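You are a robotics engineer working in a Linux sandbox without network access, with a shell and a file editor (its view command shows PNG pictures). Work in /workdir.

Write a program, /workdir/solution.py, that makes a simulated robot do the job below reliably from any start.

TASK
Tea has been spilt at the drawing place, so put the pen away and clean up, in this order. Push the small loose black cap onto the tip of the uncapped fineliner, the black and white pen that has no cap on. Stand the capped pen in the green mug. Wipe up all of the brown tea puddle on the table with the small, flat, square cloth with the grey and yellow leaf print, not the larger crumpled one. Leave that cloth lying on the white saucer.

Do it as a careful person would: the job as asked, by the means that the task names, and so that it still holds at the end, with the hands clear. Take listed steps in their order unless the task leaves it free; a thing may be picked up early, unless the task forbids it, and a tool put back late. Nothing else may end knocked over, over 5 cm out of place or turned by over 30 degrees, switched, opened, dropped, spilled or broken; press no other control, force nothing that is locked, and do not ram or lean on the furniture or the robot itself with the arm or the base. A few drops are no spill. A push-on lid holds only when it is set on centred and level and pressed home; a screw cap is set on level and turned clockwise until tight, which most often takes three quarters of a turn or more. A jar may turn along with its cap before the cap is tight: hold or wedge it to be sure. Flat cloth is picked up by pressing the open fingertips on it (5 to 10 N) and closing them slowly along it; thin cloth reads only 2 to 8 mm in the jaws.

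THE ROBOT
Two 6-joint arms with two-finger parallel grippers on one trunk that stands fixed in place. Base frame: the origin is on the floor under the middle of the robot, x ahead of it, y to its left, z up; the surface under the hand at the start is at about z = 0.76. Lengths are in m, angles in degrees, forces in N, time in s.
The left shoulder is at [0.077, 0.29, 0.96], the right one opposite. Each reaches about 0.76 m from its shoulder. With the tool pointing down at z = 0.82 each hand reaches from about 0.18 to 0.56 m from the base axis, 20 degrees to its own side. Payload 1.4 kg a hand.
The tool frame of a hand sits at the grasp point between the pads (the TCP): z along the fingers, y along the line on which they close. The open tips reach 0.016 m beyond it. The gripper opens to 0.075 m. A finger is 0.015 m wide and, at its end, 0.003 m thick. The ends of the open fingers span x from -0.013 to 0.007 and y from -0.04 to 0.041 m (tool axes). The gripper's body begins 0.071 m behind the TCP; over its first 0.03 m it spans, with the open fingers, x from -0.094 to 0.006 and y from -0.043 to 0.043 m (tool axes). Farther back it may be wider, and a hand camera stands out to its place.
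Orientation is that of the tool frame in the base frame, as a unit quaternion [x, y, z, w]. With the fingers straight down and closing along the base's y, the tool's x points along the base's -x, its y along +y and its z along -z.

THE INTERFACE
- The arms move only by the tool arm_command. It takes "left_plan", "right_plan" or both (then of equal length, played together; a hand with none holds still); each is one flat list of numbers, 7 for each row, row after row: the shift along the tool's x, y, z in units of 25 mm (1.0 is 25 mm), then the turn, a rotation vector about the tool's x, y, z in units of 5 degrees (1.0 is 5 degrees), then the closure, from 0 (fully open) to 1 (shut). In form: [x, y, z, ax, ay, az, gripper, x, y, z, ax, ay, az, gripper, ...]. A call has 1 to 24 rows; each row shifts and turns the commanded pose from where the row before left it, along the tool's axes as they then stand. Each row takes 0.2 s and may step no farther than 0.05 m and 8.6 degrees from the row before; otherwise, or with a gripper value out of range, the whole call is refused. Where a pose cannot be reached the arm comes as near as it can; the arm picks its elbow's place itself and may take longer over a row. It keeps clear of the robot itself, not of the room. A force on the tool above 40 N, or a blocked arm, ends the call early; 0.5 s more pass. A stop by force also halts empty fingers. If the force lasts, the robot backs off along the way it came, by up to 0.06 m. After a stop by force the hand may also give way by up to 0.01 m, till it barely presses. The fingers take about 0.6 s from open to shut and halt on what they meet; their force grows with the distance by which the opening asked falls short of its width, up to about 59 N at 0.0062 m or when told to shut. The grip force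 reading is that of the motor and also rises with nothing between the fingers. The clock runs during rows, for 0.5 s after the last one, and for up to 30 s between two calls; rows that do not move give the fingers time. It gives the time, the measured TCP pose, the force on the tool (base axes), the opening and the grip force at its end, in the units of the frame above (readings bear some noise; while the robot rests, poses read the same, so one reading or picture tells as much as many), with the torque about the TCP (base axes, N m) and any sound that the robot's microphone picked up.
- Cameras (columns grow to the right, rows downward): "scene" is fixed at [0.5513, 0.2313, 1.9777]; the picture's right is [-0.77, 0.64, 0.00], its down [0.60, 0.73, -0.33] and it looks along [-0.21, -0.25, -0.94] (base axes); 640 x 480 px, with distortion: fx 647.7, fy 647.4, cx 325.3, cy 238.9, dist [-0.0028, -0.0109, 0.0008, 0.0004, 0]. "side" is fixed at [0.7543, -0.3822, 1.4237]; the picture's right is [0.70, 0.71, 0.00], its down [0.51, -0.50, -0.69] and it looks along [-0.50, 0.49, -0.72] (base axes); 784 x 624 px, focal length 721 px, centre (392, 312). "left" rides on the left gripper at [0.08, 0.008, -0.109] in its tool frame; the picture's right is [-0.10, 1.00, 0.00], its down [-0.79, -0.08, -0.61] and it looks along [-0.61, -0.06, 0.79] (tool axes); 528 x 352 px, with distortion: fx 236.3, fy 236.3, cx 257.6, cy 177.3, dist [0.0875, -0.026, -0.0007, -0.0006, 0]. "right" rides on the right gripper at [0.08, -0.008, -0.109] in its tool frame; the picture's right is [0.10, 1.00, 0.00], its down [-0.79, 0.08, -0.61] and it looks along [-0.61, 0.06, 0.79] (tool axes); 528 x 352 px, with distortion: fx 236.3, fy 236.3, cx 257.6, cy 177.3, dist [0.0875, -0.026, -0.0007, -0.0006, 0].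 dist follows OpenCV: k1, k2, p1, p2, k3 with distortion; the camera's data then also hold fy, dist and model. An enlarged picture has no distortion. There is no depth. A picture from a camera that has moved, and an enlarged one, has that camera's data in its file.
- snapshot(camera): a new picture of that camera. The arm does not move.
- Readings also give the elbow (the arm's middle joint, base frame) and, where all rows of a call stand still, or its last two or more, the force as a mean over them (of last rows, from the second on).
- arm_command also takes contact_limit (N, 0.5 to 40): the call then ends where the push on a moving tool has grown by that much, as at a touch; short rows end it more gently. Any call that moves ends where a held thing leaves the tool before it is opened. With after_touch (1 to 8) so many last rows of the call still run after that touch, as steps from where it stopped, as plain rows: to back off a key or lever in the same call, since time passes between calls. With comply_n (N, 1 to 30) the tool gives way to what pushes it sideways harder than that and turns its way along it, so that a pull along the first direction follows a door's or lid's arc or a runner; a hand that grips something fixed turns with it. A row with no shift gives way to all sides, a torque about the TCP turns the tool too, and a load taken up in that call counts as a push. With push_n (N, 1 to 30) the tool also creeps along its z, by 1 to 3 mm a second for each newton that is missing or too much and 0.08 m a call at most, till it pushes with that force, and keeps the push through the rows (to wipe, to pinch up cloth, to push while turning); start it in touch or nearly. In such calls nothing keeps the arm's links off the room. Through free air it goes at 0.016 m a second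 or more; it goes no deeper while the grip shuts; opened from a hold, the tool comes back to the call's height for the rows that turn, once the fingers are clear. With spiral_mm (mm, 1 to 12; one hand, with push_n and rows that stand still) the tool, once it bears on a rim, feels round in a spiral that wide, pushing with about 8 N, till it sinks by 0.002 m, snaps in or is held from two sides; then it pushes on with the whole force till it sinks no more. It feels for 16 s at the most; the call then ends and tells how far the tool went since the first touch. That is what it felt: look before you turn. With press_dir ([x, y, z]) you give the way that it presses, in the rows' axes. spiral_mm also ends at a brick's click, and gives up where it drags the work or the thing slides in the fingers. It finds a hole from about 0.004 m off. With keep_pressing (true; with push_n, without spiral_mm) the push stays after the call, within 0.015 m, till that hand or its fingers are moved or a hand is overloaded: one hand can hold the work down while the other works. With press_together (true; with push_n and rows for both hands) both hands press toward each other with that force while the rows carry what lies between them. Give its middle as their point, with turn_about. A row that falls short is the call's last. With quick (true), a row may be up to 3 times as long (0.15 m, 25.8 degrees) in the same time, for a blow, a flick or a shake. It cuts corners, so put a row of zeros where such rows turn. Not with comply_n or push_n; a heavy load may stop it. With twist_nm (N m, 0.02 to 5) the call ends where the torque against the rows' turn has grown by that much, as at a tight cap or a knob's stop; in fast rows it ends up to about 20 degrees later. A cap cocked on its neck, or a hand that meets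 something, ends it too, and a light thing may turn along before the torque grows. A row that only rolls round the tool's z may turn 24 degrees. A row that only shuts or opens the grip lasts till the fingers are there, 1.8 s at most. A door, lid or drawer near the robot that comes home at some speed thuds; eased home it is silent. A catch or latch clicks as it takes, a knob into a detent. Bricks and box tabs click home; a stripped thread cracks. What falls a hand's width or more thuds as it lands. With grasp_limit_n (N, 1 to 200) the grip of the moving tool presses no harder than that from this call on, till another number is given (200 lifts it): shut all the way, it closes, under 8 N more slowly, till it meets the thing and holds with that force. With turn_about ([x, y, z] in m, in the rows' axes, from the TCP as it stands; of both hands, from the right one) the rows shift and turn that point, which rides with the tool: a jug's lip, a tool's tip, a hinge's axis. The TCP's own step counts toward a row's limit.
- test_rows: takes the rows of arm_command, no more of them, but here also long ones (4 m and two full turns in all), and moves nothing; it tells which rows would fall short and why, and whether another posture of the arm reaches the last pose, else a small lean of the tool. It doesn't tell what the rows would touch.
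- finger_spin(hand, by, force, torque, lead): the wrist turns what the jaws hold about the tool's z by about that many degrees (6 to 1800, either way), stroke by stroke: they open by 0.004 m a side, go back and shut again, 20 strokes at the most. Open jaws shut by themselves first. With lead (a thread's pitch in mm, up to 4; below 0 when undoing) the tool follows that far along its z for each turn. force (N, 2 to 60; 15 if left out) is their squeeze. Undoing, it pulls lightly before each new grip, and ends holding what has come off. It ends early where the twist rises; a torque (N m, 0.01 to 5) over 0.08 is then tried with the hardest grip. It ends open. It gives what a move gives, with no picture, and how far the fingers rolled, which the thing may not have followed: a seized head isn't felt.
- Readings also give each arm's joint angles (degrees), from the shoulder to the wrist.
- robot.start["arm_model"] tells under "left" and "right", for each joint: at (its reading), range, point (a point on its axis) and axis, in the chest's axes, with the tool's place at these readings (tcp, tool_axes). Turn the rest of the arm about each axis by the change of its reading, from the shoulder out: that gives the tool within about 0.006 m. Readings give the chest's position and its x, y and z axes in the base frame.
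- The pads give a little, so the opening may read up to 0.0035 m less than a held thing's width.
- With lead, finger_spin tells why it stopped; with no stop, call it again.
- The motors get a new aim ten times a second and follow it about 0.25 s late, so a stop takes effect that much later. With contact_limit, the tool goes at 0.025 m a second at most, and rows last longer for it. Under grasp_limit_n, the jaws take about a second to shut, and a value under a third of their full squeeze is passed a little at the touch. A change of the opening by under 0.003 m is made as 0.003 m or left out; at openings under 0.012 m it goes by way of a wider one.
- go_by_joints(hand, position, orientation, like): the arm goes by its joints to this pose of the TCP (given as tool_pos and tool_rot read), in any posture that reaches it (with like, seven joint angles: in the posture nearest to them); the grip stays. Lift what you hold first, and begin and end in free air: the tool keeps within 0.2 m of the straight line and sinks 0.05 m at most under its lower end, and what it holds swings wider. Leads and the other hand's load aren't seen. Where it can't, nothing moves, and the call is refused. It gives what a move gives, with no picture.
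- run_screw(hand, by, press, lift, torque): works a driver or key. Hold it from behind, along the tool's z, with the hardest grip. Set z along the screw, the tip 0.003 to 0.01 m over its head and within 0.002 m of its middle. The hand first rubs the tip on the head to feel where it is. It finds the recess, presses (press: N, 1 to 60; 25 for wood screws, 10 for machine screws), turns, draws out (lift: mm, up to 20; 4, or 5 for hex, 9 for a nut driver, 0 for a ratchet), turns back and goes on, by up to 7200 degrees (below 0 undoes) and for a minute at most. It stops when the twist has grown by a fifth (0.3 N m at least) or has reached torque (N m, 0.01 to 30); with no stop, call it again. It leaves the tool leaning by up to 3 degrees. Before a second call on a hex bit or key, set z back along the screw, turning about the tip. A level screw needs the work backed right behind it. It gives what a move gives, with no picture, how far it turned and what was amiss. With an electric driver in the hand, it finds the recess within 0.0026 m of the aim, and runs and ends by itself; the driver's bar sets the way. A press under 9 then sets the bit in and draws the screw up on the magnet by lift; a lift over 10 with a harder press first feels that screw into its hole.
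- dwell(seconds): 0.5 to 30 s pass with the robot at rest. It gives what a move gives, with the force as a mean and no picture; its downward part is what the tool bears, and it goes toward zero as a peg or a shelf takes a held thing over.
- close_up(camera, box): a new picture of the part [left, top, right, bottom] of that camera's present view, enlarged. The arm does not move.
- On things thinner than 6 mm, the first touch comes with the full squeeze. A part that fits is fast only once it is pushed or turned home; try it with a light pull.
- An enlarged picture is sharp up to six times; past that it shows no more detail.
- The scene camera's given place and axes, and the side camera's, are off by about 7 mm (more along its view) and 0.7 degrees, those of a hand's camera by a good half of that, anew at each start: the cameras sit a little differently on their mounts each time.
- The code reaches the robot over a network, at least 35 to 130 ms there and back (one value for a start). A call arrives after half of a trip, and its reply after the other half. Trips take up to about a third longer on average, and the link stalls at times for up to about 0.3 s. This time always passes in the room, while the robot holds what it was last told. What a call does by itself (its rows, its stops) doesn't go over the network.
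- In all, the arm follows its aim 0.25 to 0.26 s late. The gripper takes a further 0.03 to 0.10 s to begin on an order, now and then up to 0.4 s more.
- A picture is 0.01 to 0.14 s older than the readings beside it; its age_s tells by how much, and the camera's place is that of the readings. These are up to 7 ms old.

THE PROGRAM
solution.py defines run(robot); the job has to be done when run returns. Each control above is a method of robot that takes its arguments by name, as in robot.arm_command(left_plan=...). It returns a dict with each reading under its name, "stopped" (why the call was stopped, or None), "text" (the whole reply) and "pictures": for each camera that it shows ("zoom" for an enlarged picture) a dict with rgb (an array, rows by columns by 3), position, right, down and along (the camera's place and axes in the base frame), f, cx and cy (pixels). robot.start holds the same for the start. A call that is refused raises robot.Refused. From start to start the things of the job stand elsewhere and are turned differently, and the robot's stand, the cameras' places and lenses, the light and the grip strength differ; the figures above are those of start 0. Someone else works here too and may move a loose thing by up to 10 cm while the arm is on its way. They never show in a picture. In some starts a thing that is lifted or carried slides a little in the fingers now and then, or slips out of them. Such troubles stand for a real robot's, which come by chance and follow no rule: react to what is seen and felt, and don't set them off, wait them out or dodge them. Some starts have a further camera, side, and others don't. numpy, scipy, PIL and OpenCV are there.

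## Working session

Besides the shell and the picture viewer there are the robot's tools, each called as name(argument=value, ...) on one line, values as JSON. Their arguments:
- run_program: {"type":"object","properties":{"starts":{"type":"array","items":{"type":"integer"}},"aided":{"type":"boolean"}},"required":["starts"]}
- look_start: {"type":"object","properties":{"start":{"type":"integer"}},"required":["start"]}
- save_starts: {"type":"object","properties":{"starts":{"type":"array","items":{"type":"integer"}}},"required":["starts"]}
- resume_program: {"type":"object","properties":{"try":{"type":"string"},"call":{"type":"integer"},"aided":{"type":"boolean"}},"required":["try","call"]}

Start 0 reads:
time: 0.0
left_tool_pos: [0.3073, 0.1324, 0.9584]
left_tool_rot: [0.001, 1.0, 0.001, 0.004]
left_force: [-1.4, -0.1, 0.1]
left_wrist_torque: [0.0, 0.0, -0.03]
left_opening: 0.075
left_finger_force: 0.0
left_joint angles: [30.0, 13.8, 0.0, 93.9, 72.0, 90.3, 29.9]
left_elbow: [0.132, 0.2579, 1.2159]
right_tool_pos: [0.3296, -0.2148, 0.9582]
right_tool_rot: [-0.001, 1.0, -0.004, -0.005]
right_force: [-0.1, -0.9, -0.7]
right_wrist_torque: [0.0, 0.0, 0.05]
right_opening: 0.075
right_finger_force: 0.0
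right_joint angles: [15.4, 12.4, 0.0, 95.9, 72.4, 90.3, 15.3]
right_elbow: [0.134, -0.2799, 1.218]
chest position: [-0.0001, -0.0, 0.9599]
chest axes: [[1.0, 0.0, 0.0], [0.0, 1.0, 0.0], [0.0, 0.0, 1.0]]
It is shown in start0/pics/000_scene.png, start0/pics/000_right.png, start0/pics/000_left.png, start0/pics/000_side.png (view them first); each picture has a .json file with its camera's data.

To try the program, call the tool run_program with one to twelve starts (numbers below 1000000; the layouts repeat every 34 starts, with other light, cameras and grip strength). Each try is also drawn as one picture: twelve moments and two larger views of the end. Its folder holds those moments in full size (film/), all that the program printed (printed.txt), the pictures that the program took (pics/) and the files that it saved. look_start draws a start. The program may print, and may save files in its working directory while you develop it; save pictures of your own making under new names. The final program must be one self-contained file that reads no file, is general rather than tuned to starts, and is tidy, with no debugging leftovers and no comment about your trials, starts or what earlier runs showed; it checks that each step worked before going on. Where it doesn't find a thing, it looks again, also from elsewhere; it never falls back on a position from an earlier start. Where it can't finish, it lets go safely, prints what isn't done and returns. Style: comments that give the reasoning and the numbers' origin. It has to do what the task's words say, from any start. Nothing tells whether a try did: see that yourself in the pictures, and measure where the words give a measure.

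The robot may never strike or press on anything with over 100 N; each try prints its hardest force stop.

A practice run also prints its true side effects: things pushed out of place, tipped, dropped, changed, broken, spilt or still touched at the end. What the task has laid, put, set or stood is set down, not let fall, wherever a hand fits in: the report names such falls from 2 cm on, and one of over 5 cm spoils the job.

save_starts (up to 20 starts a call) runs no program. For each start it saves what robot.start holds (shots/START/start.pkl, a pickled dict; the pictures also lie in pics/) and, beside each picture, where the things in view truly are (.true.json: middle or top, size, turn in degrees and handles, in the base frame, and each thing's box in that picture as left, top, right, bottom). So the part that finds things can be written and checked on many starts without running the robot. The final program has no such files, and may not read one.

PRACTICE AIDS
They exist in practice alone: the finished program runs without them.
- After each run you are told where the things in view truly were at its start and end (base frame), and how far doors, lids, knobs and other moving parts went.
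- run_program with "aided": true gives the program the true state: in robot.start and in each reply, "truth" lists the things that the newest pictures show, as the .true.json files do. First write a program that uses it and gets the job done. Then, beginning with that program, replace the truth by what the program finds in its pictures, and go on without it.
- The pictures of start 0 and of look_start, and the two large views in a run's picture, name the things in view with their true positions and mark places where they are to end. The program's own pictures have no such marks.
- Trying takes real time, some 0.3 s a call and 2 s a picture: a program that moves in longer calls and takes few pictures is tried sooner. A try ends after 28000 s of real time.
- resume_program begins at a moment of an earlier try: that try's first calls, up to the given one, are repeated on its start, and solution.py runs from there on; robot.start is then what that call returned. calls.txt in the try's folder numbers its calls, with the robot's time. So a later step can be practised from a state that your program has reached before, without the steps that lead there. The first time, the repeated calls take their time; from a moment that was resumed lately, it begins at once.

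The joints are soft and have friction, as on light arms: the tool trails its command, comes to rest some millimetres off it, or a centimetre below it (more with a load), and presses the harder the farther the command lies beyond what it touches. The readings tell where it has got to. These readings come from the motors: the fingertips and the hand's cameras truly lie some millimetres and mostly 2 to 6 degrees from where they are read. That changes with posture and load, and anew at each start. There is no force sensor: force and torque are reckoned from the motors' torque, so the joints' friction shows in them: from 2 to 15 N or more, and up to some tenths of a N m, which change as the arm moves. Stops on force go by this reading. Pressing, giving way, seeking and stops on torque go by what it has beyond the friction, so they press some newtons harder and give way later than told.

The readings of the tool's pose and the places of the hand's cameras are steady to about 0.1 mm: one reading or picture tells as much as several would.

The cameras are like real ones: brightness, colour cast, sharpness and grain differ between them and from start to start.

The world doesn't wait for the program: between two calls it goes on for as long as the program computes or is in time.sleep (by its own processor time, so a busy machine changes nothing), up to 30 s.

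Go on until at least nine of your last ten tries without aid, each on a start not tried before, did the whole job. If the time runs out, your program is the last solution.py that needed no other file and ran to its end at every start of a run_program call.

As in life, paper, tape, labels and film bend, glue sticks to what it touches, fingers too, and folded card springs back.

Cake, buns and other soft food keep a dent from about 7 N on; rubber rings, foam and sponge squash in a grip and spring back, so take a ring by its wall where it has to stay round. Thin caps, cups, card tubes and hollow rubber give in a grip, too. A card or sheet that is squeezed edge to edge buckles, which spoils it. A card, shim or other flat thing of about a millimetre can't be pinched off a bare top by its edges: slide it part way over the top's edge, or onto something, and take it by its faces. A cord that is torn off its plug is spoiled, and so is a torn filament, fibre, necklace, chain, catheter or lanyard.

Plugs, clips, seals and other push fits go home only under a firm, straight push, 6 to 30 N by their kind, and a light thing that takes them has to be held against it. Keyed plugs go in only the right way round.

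```bash
cd /workdir; ls -laR . | head -50; for f in start0/pics/*.json; do echo $f; cat $f; echo; done; nproc; free -g; python3 -c "import cv2, numpy, scipy, sys; print(cv2.__version__, numpy.__version__, scipy.__version__, sys.version)"; pip list 2>/dev/null
```

```text
.:
total 16
drwxr-xr-x  4 agent agent 4096 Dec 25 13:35 .
drwxr-xr-x 22 root  root  4096 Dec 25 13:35 ..
drwxr-xr-x  2 agent agent 4096 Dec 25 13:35 pics
drwxr-xr-x  3 agent agent 4096 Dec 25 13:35 start0

./pics:
total 8
drwxr-xr-x 2 agent agent 4096 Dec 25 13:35 .
drwxr-xr-x 4 agent agent 4096 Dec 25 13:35 ..

./start0:
total 12
drwxr-xr-x 3 agent agent 4096 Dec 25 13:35 .
drwxr-xr-x 4 agent agent 4096 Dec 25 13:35 ..
drwxr-xr-x 2 agent agent 4096 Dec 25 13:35 pics

./start0/pics:
total 1788
drwxr-xr-x 2 agent agent   4096 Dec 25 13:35 .
drwxr-xr-x 3 agent agent   4096 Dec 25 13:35 ..
-rw-r--r-- 1 agent agent    277 Jan  1  1970 000_left.json
-rw-r--r-- 1 agent agent 313962 Jan  1  1970 000_left.png
-rw-r--r-- 1 agent agent    275 Jan  1  1970 000_right.json
-rw-r--r-- 1 agent agent 299926 Jan  1  1970 000_right.png
-rw-r--r-- 1 agent agent    275 Jan  1  1970 000_scene.json
-rw-r--r-- 1 agent agent 458689 Jan  1  1970 000_scene.png
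-rw-r--r-- 1 agent agent    197 Jan  1  1970 000_side.json
-rw-r--r-- 1 agent agent 725267 Jan  1  1970 000_side.png
start0/pics/000_left.json
{"position": [0.2264, 0.1405, 1.0672], "right": [0.0988, 0.9951, 0.0029], "down": [0.7823, -0.0794, 0.6177], "along": [0.6149, -0.0588, -0.7864], "f": 236.3, "cx": 257.6, "cy": 177.3, "fy": 236.3, "dist": [0.0875, -0.026, -0.0007, -0.0006, 0], "model": "radial", "age_s": 0.03}
start0/pics/000_right.json
{"position": [0.2506, -0.222, 1.068], "right": [-0.0995, 0.995, -0.0074], "down": [0.7931, 0.0839, 0.6034], "along": [0.601, 0.0542, -0.7974], "f": 236.3, "cx": 257.6, "cy": 177.3, "fy": 236.3, "dist": [0.0875, -0.026, -0.0007, -0.0006, 0], "model": "radial", "age_s": 0.046}
start0/pics/000_scene.json
{"position": [0.5513, 0.2313, 1.9777], "right": [-0.7702, 0.6378, 0.0], "down": [0.6026, 0.7277, -0.3276], "along": [-0.2089, -0.2523, -0.9448], "f": 647.7, "cx": 325.3, "cy": 238.9, "fy": 647.4, "dist": [-0.0028, -0.0109, 0.0008, 0.0004, 0], "model": "radial", "age_s": 0.1}
start0/pics/000_side.json
{"position": [0.7543, -0.3822, 1.4237], "right": [0.6993, 0.7148, 0.0], "down": [0.5141, -0.503, -0.6947], "along": [-0.4966, 0.4858, -0.7193], "f": 720.7, "cx": 392.0, "cy": 312.0, "age_s": 0.087}
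2
               total        used        free      shared  buff/cache   available
Mem:               3           0           3           0           0           3
Swap:              0           0           0
4.12.0 2.3.5 1.16.1 3.13.15 (main, Aug  5 2026, 12:25:43) [GCC 15.3.0]
```

View /workdir/start0/pics/000_scene.png

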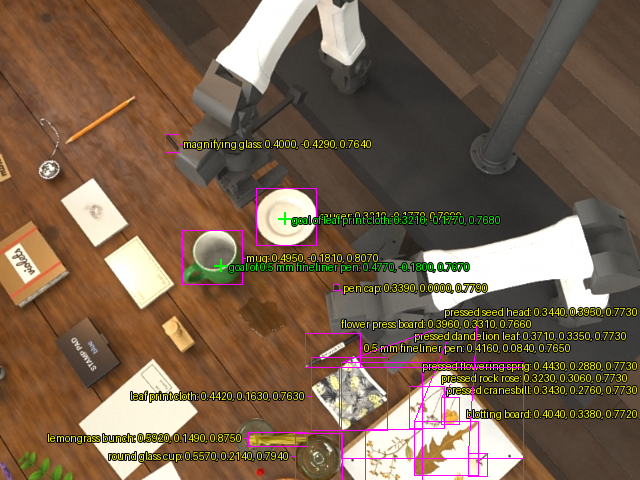

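View /workdir/start0/pics/000_side.png

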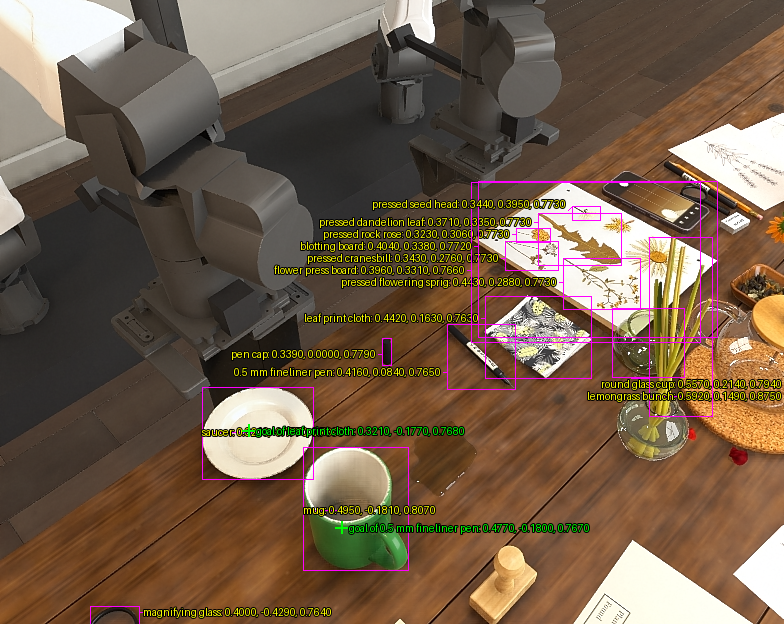

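View /workdir/start0/pics/000_left.png

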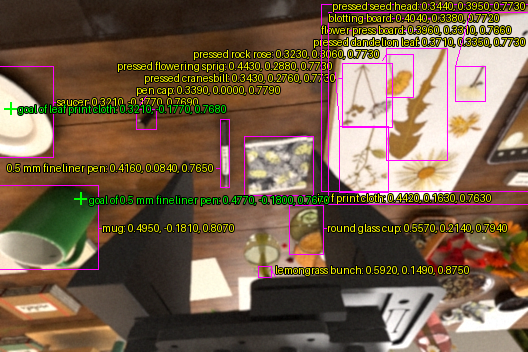

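View /workdir/start0/pics/000_right.png

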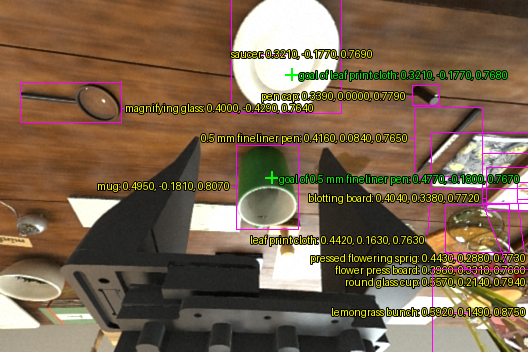

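save_starts(starts=[0,1,2,3,4,5,6,7,8,9,10,11,12,13,14,15,16,17,18,19])

```text
shots/0: start.pkl, pics/000_scene.true.json, pics/000_right.true.json, pics/000_left.true.json, pics/000_side.true.json
shots/1: start.pkl, pics/000_scene.true.json, pics/000_right.true.json, pics/000_left.true.json, pics/000_side.true.json
shots/2: start.pkl, pics/000_scene.true.json, pics/000_right.true.json, pics/000_left.true.json, pics/000_side.true.json
shots/3: start.pkl, pics/000_scene.true.json, pics/000_right.true.json, pics/000_left.true.json, pics/000_side.true.json
shots/4: start.pkl, pics/000_scene.true.json, pics/000_right.true.json, pics/000_left.true.json, pics/000_side.true.json
shots/5: start.pkl, pics/000_scene.true.json, pics/000_right.true.json, pics/000_left.true.json, pics/000_side.true.json
shots/6: start.pkl, pics/000_scene.true.json, pics/000_right.true.json, pics/000_left.true.json, pics/000_side.true.json
shots/7: start.pkl, pics/000_scene.true.json, pics/000_right.true.json, pics/000_left.true.json, pics/000_side.true.json
shots/8: start.pkl, pics/000_scene.true.json, pics/000_right.true.json, pics/000_left.true.json, pics/000_side.true.json
shots/9: start.pkl, pics/000_scene.true.json, pics/000_right.true.json, pics/000_left.true.json, pics/000_side.true.json
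shots/10: start.pkl, pics/000_scene.true.json, pics/000_right.true.json, pics/000_left.true.json, pics/000_side.true.json
shots/11: start.pkl, pics/000_scene.true.json, pics/000_right.true.json, pics/000_left.true.json, pics/000_side.true.json
shots/12: start.pkl, pics/000_scene.true.json, pics/000_right.true.json, pics/000_left.true.json, pics/000_side.true.json
shots/13: start.pkl, pics/000_scene.true.json, pics/000_right.true.json, pics/000_left.true.json, pics/000_side.true.json
shots/14: start.pkl, pics/000_scene.true.json, pics/000_right.true.json, pics/000_left.true.json, pics/000_side.true.json
shots/15: start.pkl, pics/000_scene.true.json, pics/000_right.true.json, pics/000_left.true.json, pics/000_side.true.json
shots/16: start.pkl, pics/000_scene.true.json, pics/000_right.true.json, pics/000_left.true.json, pics/000_side.true.json
shots/17: start.pkl, pics/000_scene.true.json, pics/000_right.true.json, pics/000_left.true.json, pics/000_side.true.json
shots/18: start.pkl, pics/000_scene.true.json, pics/000_right.true.json, pics/000_left.true.json, pics/000_side.true.json
shots/19: start.pkl, pics/000_scene.true.json, pics/000_right.true.json, pics/000_left.true.json, pics/000_side.true.json
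```

```bash
cd /workdir; ls shots/0 shots/0/pics; cat shots/0/pics/000_scene.true.json; echo; python3 -c "
import pickle
d=pickle.load(open('shots/0/start.pkl','rb'))
for k,v in d.items():
    if k=='pictures':
        for c,p in v.items(): print(c,{kk:(vv if kk!='rgb' else vv.shape) for kk,vv in p.items()})
    else: print(k,':',v)
"
```

```text
shots/0:
pics
start.pkl

shots/0/pics:
000_left.json
000_left.png
000_left.true.json
000_right.json
000_right.png
000_right.true.json
000_scene.json
000_scene.png
000_scene.true.json
000_side.json
000_side.png
000_side.true.json
{"time_s": 0.0, "things": [{"name": "0.5 mm fineliner pen", "centre": [0.416, 0.084, 0.765], "size": [0.01, 0.01, 0.12], "yaw": -99.0, "tilt": 90, "foot_top_z": [0.76, 0.77], "box": [305, 333, 360, 367]}, {"name": "mug", "top": [0.477, -0.18, 0.767], "size": [0.051, 0.051], "yaw": -2.0}, {"name": "leaf print cloth", "centre": [0.442, 0.163, 0.763], "corners": [[0.493, 0.204, 0.762], [0.397, 0.215, 0.762], [0.394, 0.117, 0.767], [0.49, 0.113, 0.768]], "top_z": 0.768, "own_corners": [[0.397, 0.215, 0.762], [0.392, 0.205, 0.766], [0.488, 0.206, 0.766], [0.493, 0.204, 0.762]], "lies_open": 0.55, "box": [311, 357, 387, 430]}, {"name": "saucer", "centre": [0.321, -0.177, 0.769], "size": [0.12, 0.12, 0.018], "yaw": -165.0, "tilt": 0, "foot_top_z": [0.76, 0.778], "box": [256, 188, 316, 245]}, {"name": "mug", "centre": [0.495, -0.181, 0.807], "size": [0.116, 0.078, 0.095], "yaw": -2.0, "tilt": 0, "foot_top_z": [0.76, 0.855], "handles": [[0.548, -0.183, 0.815]], "box": [182, 230, 242, 284]}, {"name": "pen cap", "centre": [0.339, 0.0, 0.779], "size": [0.01, 0.012, 0.038], "yaw": -90.0, "tilt": 0, "foot_top_z": [0.76, 0.798], "box": [333, 284, 339, 290]}, {"name": "pressed cranesbill", "centre": [0.343, 0.276, 0.773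], "size": [0.055, 0.075, 0.001], "yaw": -90.0, "tilt": 0, "foot_top_z": [0.772, 0.774], "box": [409, 386, 444, 428]}, {"name": "pressed rock rose", "centre": [0.323, 0.306, 0.773], "size": [0.031, 0.047, 0.001], "yaw": -90.0, "tilt": 0, "foot_top_z": [0.772, 0.774], "box": [441, 397, 459, 424]}, {"name": "pressed flowering sprig", "centre": [0.443, 0.288, 0.773], "size": [0.084, 0.119, 0.001], "yaw": -90.0, "tilt": 0, "foot_top_z": [0.772, 0.774], "box": [365, 429, 422, 482]}, {"name": "pressed dandelion leaf", "centre": [0.371, 0.335, 0.773], "size": [0.048, 0.145, 0.001], "yaw": -90.0, "tilt": 0, "foot_top_z": [0.772, 0.773], "box": [414, 421, 478, 475]}, {"name": "magnifying glass", "centre": [0.4, -0.429, 0.764], "size": [0.104, 0.046, 0.008], "yaw": -90.0, "tilt": 0, "foot_top_z": [0.76, 0.768], "box": [165, 134, 179, 152]}, {"name": "flower press board", "centre": [0.396, 0.331, 0.766], "size": [0.2, 0.252, 0.011], "yaw": -91.0, "tilt": 0, "foot_top_z": [0.76, 0.771], "box": [341, 362, 523, 458]}, {"name": "blotting board", "centre": [0.404, 0.338, 0.772], "size": [0.201, 0.254, 0.001], "yaw": -90.0, "tilt": 0, "foot_top_z": [0.771, 0.772], "box": [339, 367, 523, 484]}, {"name": "round glass cup", "centre": [0.557, 0.214, 0.794], "size": [0.08, 0.08, 0.068], "yaw": -48.0, "tilt": 0, "foot_top_z": [0.76, 0.828], "box": [295, 433, 342, 483]}, {"name": "pressed seed head", "centre": [0.344, 0.395, 0.773], "size": [0.04, 0.04, 0.001], "yaw": -90.0, "tilt": 0, "foot_top_z": [0.772, 0.774], "box": [468, 453, 487, 476]}, {"name": "lemongrass bunch", "centre": [0.592, 0.149, 0.875], "size": [0.075, 0.081, 0.224], "yaw": -90.0, "tilt": 1, "foot_top_z": [0.763, 0.988], "box": [248, 432, 307, 446]}]}
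stopped : None
text : time: 0.0
left_tool_pos: [0.3073, 0.1324, 0.9584]
left_tool_rot: [0.001, 1.0, 0.001, 0.004]
left_force: [-1.4, -0.1, 0.1]
left_wrist_torque: [0.0, 0.0, -0.03]
left_opening: 0.075
left_finger_force: 0.0
left_joint angles: [30.0, 13.8, 0.0, 93.9, 72.0, 90.3, 29.9]
left_elbow: [0.132, 0.2579, 1.2159]
right_tool_pos: [0.3296, -0.2148, 0.9582]
right_tool_rot: [-0.001, 1.0, -0.004, -0.005]
right_force: [-0.1, -0.9, -0.7]
right_wrist_torque: [0.0, 0.0, 0.05]
right_opening: 0.075
right_finger_force: 0.0
right_joint angles: [15.4, 12.4, 0.0, 95.9, 72.4, 90.3, 15.3]
right_elbow: [0.134, -0.2799, 1.218]
chest position: [-0.0001, -0.0, 0.9599]
chest axes: [[1.0, 0.0, 0.0], [0.0, 1.0, 0.0], [0.0, 0.0, 1.0]]
time : 0.0
left_tool_pos : [0.3073, 0.1324, 0.9584]
left_tool_rot : [0.001, 1.0, 0.001, 0.004]
left_force : [-1.4, -0.1, 0.1]
left_wrist_torque : [0.0, 0.0, -0.03]
left_opening : 0.075
left_finger_force : 0.0
left_joint angles : [30.0, 13.8, 0.0, 93.9, 72.0, 90.3, 29.9]
left_elbow : [0.132, 0.2579, 1.2159]
right_tool_pos : [0.3296, -0.2148, 0.9582]
right_tool_rot : [-0.001, 1.0, -0.004, -0.005]
right_force : [-0.1, -0.9, -0.7]
right_wrist_torque : [0.0, 0.0, 0.05]
right_opening : 0.075
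right_finger_force : 0.0
right_joint angles : [15.4, 12.4, 0.0, 95.9, 72.4, 90.3, 15.3]
right_elbow : [0.134, -0.2799, 1.218]
chest position : [-0.0001, -0.0, 0.9599]
chest axes : [[1.0, 0.0, 0.0], [0.0, 1.0, 0.0], [0.0, 0.0, 1.0]]
scene {'position': array([0.5513, 0.2313, 1.9777]), 'right': array([-0.7702,  0.6378,  0.    ]), 'down': array([ 0.6026,  0.7277, -0.3276]), 'along': array([-0.2089, -0.2523, -0.9448]), 'f': 647.7, 'cx': 325.3, 'cy': 238.9, 'fy': 647.4, 'dist': array([-0.0028, -0.0109,  0.0008,  0.0004,  0.    ]), 'model': 'radial', 'age_s': 0.1, 'rgb': (480, 640, 3)}
right {'position': array([ 0.2506, -0.222 ,  1.068 ]), 'right': array([-0.0995,  0.995 , -0.0074]), 'down': array([0.7931, 0.0839, 0.6034]), 'along': array([ 0.601 ,  0.0542, -0.7974]), 'f': 236.3, 'cx': 257.6, 'cy': 177.3, 'fy': 236.3, 'dist': array([ 0.0875, -0.026 , -0.0007, -0.0006,  0.    ]), 'model': 'radial', 'age_s': 0.046, 'rgb': (352, 528, 3)}
left {'position': array([0.2264, 0.1405, 1.0672]), 'right': array([0.0988, 0.9951, 0.0029]), 'down': array([ 0.7823, -0.0794,  0.6177]), 'along': array([ 0.6149, -0.0588, -0.7864]), 'f': 236.3, 'cx': 257.6, 'cy': 177.3, 'fy': 236.3, 'dist': array([ 0.0875, -0.026 , -0.0007, -0.0006,  0.    ]), 'model': 'radial', 'age_s': 0.03, 'rgb': (352, 528, 3)}
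side {'position': array([ 0.7543, -0.3822,  1.4237]), 'right': array([0.6993, 0.7148, 0.    ]), 'down': array([ 0.5141, -0.503 , -0.6947]), 'along': array([-0.4966,  0.4858, -0.7193]), 'f': 720.7, 'cx': 392.0, 'cy': 312.0, 'age_s': 0.087, 'rgb': (624, 784, 3)}
arm_model : {'left': {'at': [30.04, 13.81, 0.0, 93.86, 72.0, 90.29, 29.91], 'range': [[-148.0, 173.0], [-88.0, 118.0], [0.0, 0.0], [2.0, 175.0], [-88.0, 88.0], [2.0, 178.0], [-118.0, 118.0]], 'point': [[0.06, 0.3, -0.0409], [0.0773, 0.29, 0.0], [0.0773, 0.29, 0.0], [0.1319, 0.2584, 0.2564], [0.3497, 0.1324, 0.2392], [0.3843, 0.1124, 0.1654], [0.3503, 0.1323, 0.1299]], 'axis': [[0.0, 0.0, -1.0], [0.5007, 0.8656, 0.0], [0.0, 0.0, 0.0], [0.5007, 0.8656, 0.0], [0.5007, 0.8656, 0.0], [0.8656, -0.5007, 0.0056], [-0.0075, -0.0016, 1.0]], 'slides': [False, False, False, False, False, False, False], 'tcp': [0.3073, 0.1326, -0.0015], 'tool_axes': [[-1.0, 0.0024, -0.0075], [0.0024, 1.0, 0.0017], [0.0075, 0.0016, -1.0]]}, 'right': {'at': [15.37, 12.36, 0.0, 95.93, 72.41, 90.34, 15.32], 'range': [[-148.0, 173.0], [-88.0, 118.0], [0.0, 0.0], [2.0, 175.0], [-88.0, 88.0], [2.0, 178.0], [-118.0, 118.0]], 'point': [[0.06, -0.3, -0.0409], [0.0793, -0.2947, 0.0], [0.0793, -0.2947, 0.0], [0.1337, -0.2797, 0.2579], [0.3762, -0.213, 0.238], [0.4134, -0.2028, 0.1635], [0.375, -0.2136, 0.1287]], 'axis': [[0.0, 0.0, 1.0], [-0.2651, 0.9642, 0.0], [0.0, 0.0, 0.0], [-0.2651, 0.9642, 0.0], [-0.2651, 0.9642, 0.0], [-0.9642, -0.2651, 0.0121], [-0.0101, -0.009, -0.9999]], 'slides': [False, False, False, False, False, False, False], 'tcp': [0.3297, -0.2148, -0.0019], 'tool_axes': [[-1.0, -0.0009, 0.0101], [-0.001, 1.0, -0.009], [-0.0101, -0.009, -0.9999]]}}
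```

save_starts(starts=[20,21,22,23,24,25,26,27,28,29,30,31,32,33,34,35,36,37,38,39])

```text
shots/20: start.pkl, pics/000_scene.true.json, pics/000_right.true.json, pics/000_left.true.json, pics/000_side.true.json
shots/21: start.pkl, pics/000_scene.true.json, pics/000_right.true.json, pics/000_left.true.json, pics/000_side.true.json
shots/22: start.pkl, pics/000_scene.true.json, pics/000_right.true.json, pics/000_left.true.json, pics/000_side.true.json
shots/23: start.pkl, pics/000_scene.true.json, pics/000_right.true.json, pics/000_left.true.json, pics/000_side.true.json
shots/24: start.pkl, pics/000_scene.true.json, pics/000_right.true.json, pics/000_left.true.json, pics/000_side.true.json
shots/25: start.pkl, pics/000_scene.true.json, pics/000_right.true.json, pics/000_left.true.json, pics/000_side.true.json
shots/26: start.pkl, pics/000_scene.true.json, pics/000_right.true.json, pics/000_left.true.json, pics/000_side.true.json
shots/27: start.pkl, pics/000_scene.true.json, pics/000_right.true.json, pics/000_left.true.json, pics/000_side.true.json
shots/28: start.pkl, pics/000_scene.true.json, pics/000_right.true.json, pics/000_left.true.json, pics/000_side.true.json
shots/29: start.pkl, pics/000_scene.true.json, pics/000_right.true.json, pics/000_left.true.json, pics/000_side.true.json
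shots/30: start.pkl, pics/000_scene.true.json, pics/000_right.true.json, pics/000_left.true.json, pics/000_side.true.json
shots/31: start.pkl, pics/000_scene.true.json, pics/000_right.true.json, pics/000_left.true.json, pics/000_side.true.json
shots/32: start.pkl, pics/000_scene.true.json, pics/000_right.true.json, pics/000_left.true.json, pics/000_side.true.json
shots/33: start.pkl, pics/000_scene.true.json, pics/000_right.true.json, pics/000_left.true.json, pics/000_side.true.json
shots/34: start.pkl, pics/000_scene.true.json, pics/000_right.true.json, pics/000_left.true.json, pics/000_side.true.json
shots/35: start.pkl, pics/000_scene.true.json, pics/000_right.true.json, pics/000_left.true.json, pics/000_side.true.json
shots/36: start.pkl, pics/000_scene.true.json, pics/000_right.true.json, pics/000_left.true.json, pics/000_side.true.json
shots/37: start.pkl, pics/000_scene.true.json, pics/000_right.true.json, pics/000_left.true.json, pics/000_side.true.json
shots/38: start.pkl, pics/000_scene.true.json, pics/000_right.true.json, pics/000_left.true.json, pics/000_side.true.json
shots/39: start.pkl, pics/000_scene.true.json, pics/000_right.true.json, pics/000_left.true.json, pics/000_side.true.json
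```

```bash
cd /workdir; cat > tools_tab.py <<'E'
import pickle, json, glob, sys, os
import numpy as np
def truth(s):
    T={}
    for f in glob.glob(f'shots/{s}/pics/*.true.json'):
        for t in json.load(open(f))['things']:
            n=t['name']+('_top' if 'top' in t else '')
            T[n]=t
    return T
if __name__=='__main__':
  for s in sorted(int(x) for x in os.listdir('shots')):
    d=pickle.load(open(f'shots/{s}/start.pkl','rb'))
    T=truth(s)
    def g(n,*ks):
        t=T.get(n)
        return None if t is None else [t.get(k) for k in ks]
    print(s, list(d['pictures']), 'L',d['left_tool_pos'],'R',d['right_tool_pos'], d['chest position'])
    print('    pen',g('0.5 mm fineliner pen','centre','yaw','tilt'),'cap',g('pen cap','centre','yaw','tilt','size'))
    print('    mug',g('mug_top','top','yaw'),'sau',g('saucer','centre'),'cloth',g('leaf print cloth','centre','lies_open'))
E
python3 tools_tab.py
```

```text
0 ['scene', 'right', 'left', 'side'] L [0.3073, 0.1324, 0.9584] R [0.3296, -0.2148, 0.9582] [-0.0001, -0.0, 0.9599]
    pen [[0.416, 0.084, 0.765], -99.0, 90] cap [[0.339, 0.0, 0.779], -90.0, 0, [0.01, 0.012, 0.038]]
    mug [[0.477, -0.18, 0.767], -2.0] sau [[0.321, -0.177, 0.769]] cloth [[0.442, 0.163, 0.763], 0.55]
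1 ['scene', 'right', 'left', 'side'] L [0.2919, 0.4177, 0.9811] R [0.3298, -0.2157, 0.9861] [-0.0001, -0.0, 0.96]
    pen [[0.416, 0.034, 0.765], -99.0, 90] cap [[0.339, -0.05, 0.779], -90.0, 0, [0.01, 0.012, 0.038]]
    mug None sau [[0.336, -0.322, 0.769]] cloth [[0.442, 0.113, 0.763], 0.55]
2 ['scene', 'right', 'left', 'side'] L [0.3086, 0.1252, 0.9592] R [0.3085, -0.1244, 0.9584] [-0.0001, 0.0, 0.9599]
    pen [[0.416, 0.134, 0.765], -99.0, 90] cap [[0.339, 0.05, 0.779], -90.0, 0, [0.01, 0.012, 0.038]]
    mug [[0.475, -0.105, 0.767], 0.0] sau [[0.426, -0.222, 0.769]] cloth [[0.442, 0.213, 0.763], 0.55]
3 ['scene', 'right', 'left', 'side'] L [0.3232, 0.09, 0.9585] R [0.2722, -0.1924, 1.0204] [-0.0001, -0.0001, 0.9601]
    pen [[0.466, 0.034, 0.765], -99.0, 90] cap [[0.389, -0.05, 0.779], -90.0, 0, [0.01, 0.012, 0.038]]
    mug [[0.544, -0.281, 0.767], 113.0] sau [[0.378, -0.309, 0.769]] cloth [[0.492, 0.113, 0.763], 0.55]
4 ['scene', 'right', 'left', 'side'] L [0.3031, 0.1385, 0.9588] R [0.353, -0.179, 0.9586] [0.0002, -0.0001, 0.9599]
    pen [[0.416, 0.084, 0.765], -99.0, 90] cap [[0.339, 0.0, 0.779], -90.0, 0, [0.01, 0.012, 0.038]]
    mug [[0.483, -0.261, 0.767], 80.0] sau [[0.338, -0.113, 0.769]] cloth [[0.442, 0.163, 0.763], 0.55]
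5 ['scene', 'right', 'left', 'side'] L [0.3476, 0.4918, 0.9579] R [0.3565, -0.1719, 0.9588] [-0.0002, 0.0, 0.9599]
    pen [[0.416, 0.084, 0.765], -99.0, 90] cap [[0.339, 0.0, 0.779], -90.0, 0, [0.01, 0.012, 0.038]]
    mug None sau [[0.343, -0.222, 0.769]] cloth [[0.442, 0.163, 0.763], 0.55]
6 ['scene', 'right', 'left', 'side'] L [0.295, 0.1585, 0.989] R [0.3009, -0.1417, 1.0058] [-0.0, -0.0, 0.96]
    pen [[0.416, 0.134, 0.765], -99.0, 90] cap [[0.339, 0.05, 0.779], -90.0, 0, [0.01, 0.012, 0.038]]
    mug [[0.47, -0.182, 0.767], -13.0] sau [[0.329, -0.075, 0.769]] cloth [[0.442, 0.213, 0.763], 0.55]
7 ['scene', 'right', 'left', 'side'] L [0.2886, 0.421, 0.9876] R [0.3163, -0.2347, 1.0224] [-0.0, 0.0001, 0.9598]
    pen [[0.466, 0.034, 0.765], -99.0, 90] cap [[0.389, -0.05, 0.779], -90.0, 0, [0.01, 0.012, 0.038]]
    mug [[0.536, -0.3, 0.767], 58.0] sau [[0.379, -0.23, 0.769]] cloth [[0.492, 0.113, 0.763], 0.55]
8 ['scene', 'right', 'left', 'side'] L [0.352, 0.1792, 0.9587] R [0.2996, -0.1452, 0.9821] [0.0001, 0.0, 0.9601]
    pen [[0.466, 0.134, 0.765], -99.0, 90] cap [[0.389, 0.05, 0.779], -90.0, 0, [0.01, 0.012, 0.038]]
    mug [[0.555, -0.184, 0.767], -120.0] sau [[0.379, -0.107, 0.769]] cloth [[0.492, 0.213, 0.763], 0.55]
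9 ['scene', 'right', 'left', 'side'] L [0.2787, 0.4405, 0.9573] R [0.2917, -0.1642, 1.0044] [-0.0001, -0.0002, 0.9602]
    pen [[0.466, 0.084, 0.765], -99.0, 90] cap [[0.389, 0.0, 0.779], -90.0, 0, [0.01, 0.012, 0.038]]
    mug [[0.539, -0.223, 0.767], 97.0] sau [[0.374, -0.28, 0.769]] cloth [[0.492, 0.163, 0.763], 0.55]
10 ['scene', 'right', 'left', 'side'] L [0.2767, 0.4411, 0.9562] R [0.3697, -0.2093, 0.9584] [0.0, 0.0001, 0.96]
    pen [[0.466, 0.084, 0.765], -99.0, 90] cap [[0.389, 0.0, 0.779], -90.0, 0, [0.01, 0.012, 0.038]]
    mug None sau [[0.407, -0.282, 0.769]] cloth [[0.492, 0.163, 0.763], 0.55]
11 ['scene', 'right', 'left', 'side'] L [0.323, 0.0806, 0.9598] R [0.3102, -0.2438, 0.9849] [0.0002, 0.0001, 0.9602]
    pen [[0.416, 0.034, 0.765], -99.0, 90] cap [[0.339, -0.05, 0.779], -90.0, 0, [0.01, 0.012, 0.038]]
    mug [[0.479, -0.3, 0.767], -65.0] sau [[0.321, -0.204, 0.769]] cloth [[0.442, 0.113, 0.763], 0.55]
12 ['scene', 'right', 'left', 'side'] L [0.302, 0.1431, 1.0033] R [0.3094, -0.1236, 0.9588] [-0.0, 0.0, 0.9598]
    pen [[0.366, 0.134, 0.765], -99.0, 90] cap [[0.289, 0.05, 0.779], -90.0, 0, [0.01, 0.012, 0.038]]
    mug [[0.45, -0.15, 0.767], -90.0] sau [[0.3, -0.235, 0.769]] cloth [[0.392, 0.213, 0.763], 0.55]
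13 ['scene', 'right', 'left', 'side'] L [0.3536, 0.1776, 0.9591] R [0.2955, -0.1525, 1.0216] [0.0001, 0.0, 0.96]
    pen [[0.416, 0.134, 0.765], -99.0, 90] cap [[0.339, 0.05, 0.779], -90.0, 0, [0.01, 0.012, 0.038]]
    mug [[0.5, -0.15, 0.767], -90.0] sau [[0.37, -0.215, 0.769]] cloth [[0.442, 0.213, 0.763], 0.55]
14 ['scene', 'right', 'left', 'side'] L [0.2995, 0.1467, 1.0033] R [0.3139, -0.1065, 0.9584] [0.0, -0.0001, 0.96]
    pen [[0.366, 0.134, 0.765], -99.0, 90] cap [[0.289, 0.05, 0.779], -90.0, 0, [0.01, 0.012, 0.038]]
    mug [[0.426, -0.202, 0.767], 80.0] sau [[0.284, -0.077, 0.769]] cloth [[0.392, 0.213, 0.763], 0.55]
15 ['scene', 'right', 'left', 'side'] L [0.3536, 0.1774, 0.9587] R [0.3117, -0.1214, 0.9588] [0.0, 0.0001, 0.96]
    pen [[0.366, 0.134, 0.765], -99.0, 90] cap [[0.289, 0.05, 0.779], -90.0, 0, [0.01, 0.012, 0.038]]
    mug [[0.458, -0.233, 0.767], 95.0] sau [[0.317, -0.129, 0.769]] cloth [[0.392, 0.213, 0.763], 0.55]
16 ['scene', 'right', 'left', 'side'] L [0.3018, 0.1401, 0.9586] R [0.3451, -0.1892, 0.9585] [0.0001, 0.0, 0.9599]
    pen [[0.466, 0.084, 0.765], -99.0, 90] cap [[0.389, 0.0, 0.779], -90.0, 0, [0.01, 0.012, 0.038]]
    mug [[0.535, -0.193, 0.767], -96.0] sau [[0.375, -0.12, 0.769]] cloth [[0.492, 0.163, 0.763], 0.55]
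17 ['scene', 'right', 'left', 'side'] L [0.2899, 0.4216, 1.0073] R [0.3108, -0.2437, 0.9582] [-0.0, -0.0001, 0.9601]
    pen [[0.466, 0.034, 0.765], -99.0, 90] cap [[0.389, -0.05, 0.779], -90.0, 0, [0.01, 0.012, 0.038]]
    mug None sau [[0.385, -0.187, 0.769]] cloth [[0.492, 0.113, 0.763], 0.55]
18 ['scene', 'right', 'left', 'side'] L [0.299, 0.1462, 0.9857] R [0.3557, -0.1708, 0.9586] [-0.0, 0.0001, 0.96]
    pen [[0.466, 0.084, 0.765], -99.0, 90] cap [[0.389, 0.0, 0.779], -90.0, 0, [0.01, 0.012, 0.038]]
    mug [[0.532, -0.171, 0.767], -73.0] sau [[0.37, -0.134, 0.769]] cloth [[0.492, 0.163, 0.763], 0.55]
19 ['scene', 'right', 'left', 'side'] L [0.287, 0.4231, 0.977] R [0.3302, -0.2154, 0.9585] [0.0001, -0.0, 0.96]
    pen [[0.416, 0.034, 0.765], -99.0, 90] cap [[0.339, -0.05, 0.779], -90.0, 0, [0.01, 0.012, 0.038]]
    mug [[0.485, -0.244, 0.767], 76.0] sau [[0.338, -0.21, 0.769]] cloth [[0.442, 0.113, 0.763], 0.55]
20 ['scene', 'right', 'left', 'side'] L [0.2962, 0.1555, 1.0034] R [0.3204, -0.0932, 0.9585] [-0.0001, 0.0, 0.96]
    pen [[0.466, 0.134, 0.765], -99.0, 90] cap [[0.389, 0.05, 0.779], -90.0, 0, [0.01, 0.012, 0.038]]
    mug [[0.522, -0.183, 0.767], -9.0] sau [[0.363, -0.079, 0.769]] cloth [[0.492, 0.213, 0.763], 0.55]
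21 ['scene', 'right', 'left', 'side'] L [0.3063, 0.1291, 0.959] R [0.3148, -0.1093, 0.9589] [-0.0002, -0.0001, 0.9602]
    pen [[0.416, 0.134, 0.765], -99.0, 90] cap [[0.339, 0.05, 0.779], -90.0, 0, [0.01, 0.012, 0.038]]
    mug [[0.483, -0.159, 0.767], -91.0] sau [[0.307, -0.062, 0.769]] cloth [[0.442, 0.213, 0.763], 0.55]
22 ['scene', 'right', 'left', 'side'] L [0.3105, 0.1236, 0.9591] R [0.3061, -0.1312, 0.9586] [0.0001, -0.0001, 0.96]
    pen [[0.416, 0.084, 0.765], -99.0, 90] cap [[0.339, 0.0, 0.779], -90.0, 0, [0.01, 0.012, 0.038]]
    mug [[0.49, -0.326, 0.767], 69.0] sau [[0.321, -0.115, 0.769]] cloth [[0.442, 0.163, 0.763], 0.55]
23 ['scene', 'right', 'left', 'side'] L [0.2867, 0.4258, 1.0037] R [0.3212, -0.2289, 0.9585] [-0.0002, -0.0001, 0.9601]
    pen [[0.466, 0.034, 0.765], -99.0, 90] cap [[0.389, -0.05, 0.779], -90.0, 0, [0.01, 0.012, 0.038]]
    mug None sau [[0.389, -0.254, 0.769]] cloth [[0.492, 0.113, 0.763], 0.55]
24 ['scene', 'right', 'left', 'side'] L [0.2843, 0.4361, 0.9571] R [0.3294, -0.2202, 0.9583] [0.0, -0.0, 0.9601]
    pen [[0.416, 0.084, 0.765], -99.0, 90] cap None
    mug [[0.509, -0.298, 0.767], -178.0] sau [[0.317, -0.245, 0.769]] cloth [[0.442, 0.163, 0.763], 0.55]
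25 ['scene', 'right', 'left', 'side'] L [0.3201, 0.0963, 0.959] R [0.3494, -0.1846, 0.9585] [0.0001, 0.0001, 0.9599]
    pen [[0.416, 0.084, 0.765], -99.0, 90] cap [[0.339, 0.0, 0.779], -90.0, 0, [0.01, 0.012, 0.038]]
    mug [[0.498, -0.28, 0.767], -126.0] sau [[0.308, -0.17, 0.769]] cloth [[0.442, 0.163, 0.763], 0.55]
26 ['scene', 'right', 'left', 'side'] L [0.2603, 0.467, 0.9568] R [0.305, -0.1328, 0.9587] [-0.0001, -0.0002, 0.96]
    pen [[0.466, 0.134, 0.765], -99.0, 90] cap [[0.389, 0.05, 0.779], -90.0, 0, [0.01, 0.012, 0.038]]
    mug [[0.529, -0.141, 0.767], -179.0] sau [[0.357, -0.212, 0.769]] cloth [[0.492, 0.213, 0.763], 0.55]
27 ['scene', 'right', 'left', 'side'] L [0.3011, 0.1433, 0.9896] R [0.3065, -0.1306, 0.9588] [-0.0, 0.0, 0.96]
    pen [[0.416, 0.134, 0.765], -99.0, 90] cap [[0.339, 0.05, 0.779], -90.0, 0, [0.01, 0.012, 0.038]]
    mug [[0.469, -0.262, 0.767], 111.0] sau [[0.329, -0.035, 0.769]] cloth [[0.442, 0.213, 0.763], 0.55]
28 ['scene', 'right', 'left', 'side'] L [0.2776, 0.4463, 0.9567] R [0.3053, -0.1329, 0.9587] [-0.0001, -0.0002, 0.9599]
    pen [[0.466, 0.084, 0.765], -99.0, 90] cap [[0.389, 0.0, 0.779], -90.0, 0, [0.01, 0.012, 0.038]]
    mug [[0.549, -0.167, 0.767], -91.0] sau [[0.386, -0.288, 0.769]] cloth [[0.492, 0.163, 0.763], 0.55]
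29 ['scene', 'right', 'left', 'side'] L [0.2944, 0.4149, 0.9804] R [0.3244, -0.2237, 0.9801] [0.0, -0.0, 0.96]
    pen [[0.466, 0.034, 0.765], -99.0, 90] cap [[0.389, -0.05, 0.779], -90.0, 0, [0.01, 0.012, 0.038]]
    mug None sau [[0.384, -0.319, 0.769]] cloth [[0.492, 0.113, 0.763], 0.55]
30 ['scene', 'right', 'left', 'side'] L [0.3081, 0.1263, 0.959] R [0.2597, -0.0795, 1.0069] [-0.0, -0.0001, 0.9601]
    pen [[0.466, 0.134, 0.765], -99.0, 90] cap [[0.389, 0.05, 0.779], -90.0, 0, [0.01, 0.012, 0.038]]
    mug [[0.55, -0.15, 0.767], -90.0] sau [[0.368, -0.162, 0.769]] cloth [[0.492, 0.213, 0.763], 0.55]
31 ['scene', 'right', 'left', 'side'] L [0.3122, 0.1204, 0.9585] R [0.373, -0.2155, 0.9579] [-0.0, 0.0001, 0.96]
    pen [[0.416, 0.084, 0.765], -99.0, 90] cap [[0.339, 0.0, 0.779], -90.0, 0, [0.01, 0.012, 0.038]]
    mug [[0.474, -0.256, 0.767], 19.0] sau [[0.316, -0.17, 0.769]] cloth [[0.442, 0.163, 0.763], 0.55]
32 ['scene', 'right', 'left', 'side'] L [0.3199, 0.0995, 0.9587] R [0.2843, -0.1757, 0.9943] [-0.0001, 0.0, 0.96]
    pen [[0.416, 0.034, 0.765], -99.0, 90] cap [[0.339, -0.05, 0.779], -90.0, 0, [0.01, 0.012, 0.038]]
    mug [[0.468, -0.272, 0.767], 84.0] sau [[0.317, -0.204, 0.769]] cloth [[0.442, 0.113, 0.763], 0.55]
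33 ['scene', 'right', 'left', 'side'] L [0.3398, 0.202, 0.9587] R [0.2584, -0.0848, 1.0046] [-0.0001, -0.0001, 0.9599]
    pen [[0.416, 0.134, 0.765], -99.0, 90] cap [[0.339, 0.05, 0.779], -90.0, 0, [0.01, 0.012, 0.038]]
    mug [[0.5, -0.15, 0.767], -90.0] sau [[0.363, -0.17, 0.769]] cloth [[0.442, 0.213, 0.763], 0.55]
34 ['scene', 'right', 'left', 'side'] L [0.3145, 0.1143, 0.9587] R [0.2949, -0.155, 1.0] [0.0, -0.0001, 0.9599]
    pen [[0.416, 0.084, 0.765], -99.0, 90] cap [[0.339, 0.0, 0.779], -90.0, 0, [0.01, 0.012, 0.038]]
    mug [[0.477, -0.18, 0.767], -2.0] sau [[0.321, -0.177, 0.769]] cloth [[0.442, 0.163, 0.763], 0.55]
35 ['scene', 'right', 'left', 'side'] L [0.2903, 0.4166, 0.9567] R [0.3421, -0.1956, 0.9584] [0.0002, 0.0, 0.9601]
    pen [[0.416, 0.034, 0.765], -99.0, 90] cap [[0.339, -0.05, 0.779], -90.0, 0, [0.01, 0.012, 0.038]]
    mug [[0.484, -0.206, 0.767], -90.0] sau [[0.336, -0.322, 0.769]] cloth [[0.442, 0.113, 0.763], 0.55]
36 ['scene', 'right', 'left', 'side'] L [0.313, 0.114, 0.9593] R [0.3167, -0.1063, 0.9587] [0.0, 0.0, 0.9601]
    pen [[0.416, 0.134, 0.765], -99.0, 90] cap [[0.339, 0.05, 0.779], -90.0, 0, [0.01, 0.012, 0.038]]
    mug [[0.475, -0.105, 0.767], 0.0] sau [[0.426, -0.222, 0.769]] cloth [[0.442, 0.213, 0.763], 0.55]
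37 ['scene', 'right', 'left', 'side'] L [0.2913, 0.4166, 0.9953] R [0.3185, -0.2316, 0.9851] [0.0002, -0.0001, 0.9599]
    pen [[0.466, 0.034, 0.765], -99.0, 90] cap [[0.389, -0.05, 0.779], -90.0, 0, [0.01, 0.012, 0.038]]
    mug [[0.544, -0.281, 0.767], 113.0] sau [[0.378, -0.309, 0.769]] cloth [[0.492, 0.113, 0.763], 0.55]
38 ['scene', 'right', 'left', 'side'] L [0.2739, 0.4486, 0.9567] R [0.3322, -0.2152, 0.9923] [-0.0001, 0.0001, 0.96]
    pen [[0.416, 0.084, 0.765], -99.0, 90] cap None
    mug None sau [[0.338, -0.113, 0.769]] cloth [[0.442, 0.163, 0.763], 0.55]
39 ['scene', 'right', 'left', 'side'] L [0.2784, 0.4396, 1.0041] R [0.3282, -0.2216, 0.9581] [0.0, 0.0, 0.96]
    pen [[0.416, 0.084, 0.765], -99.0, 90] cap [[0.339, 0.0, 0.779], -90.0, 0, [0.01, 0.012, 0.038]]
    mug None sau [[0.343, -0.222, 0.769]] cloth [[0.442, 0.163, 0.763], 0.55]
```

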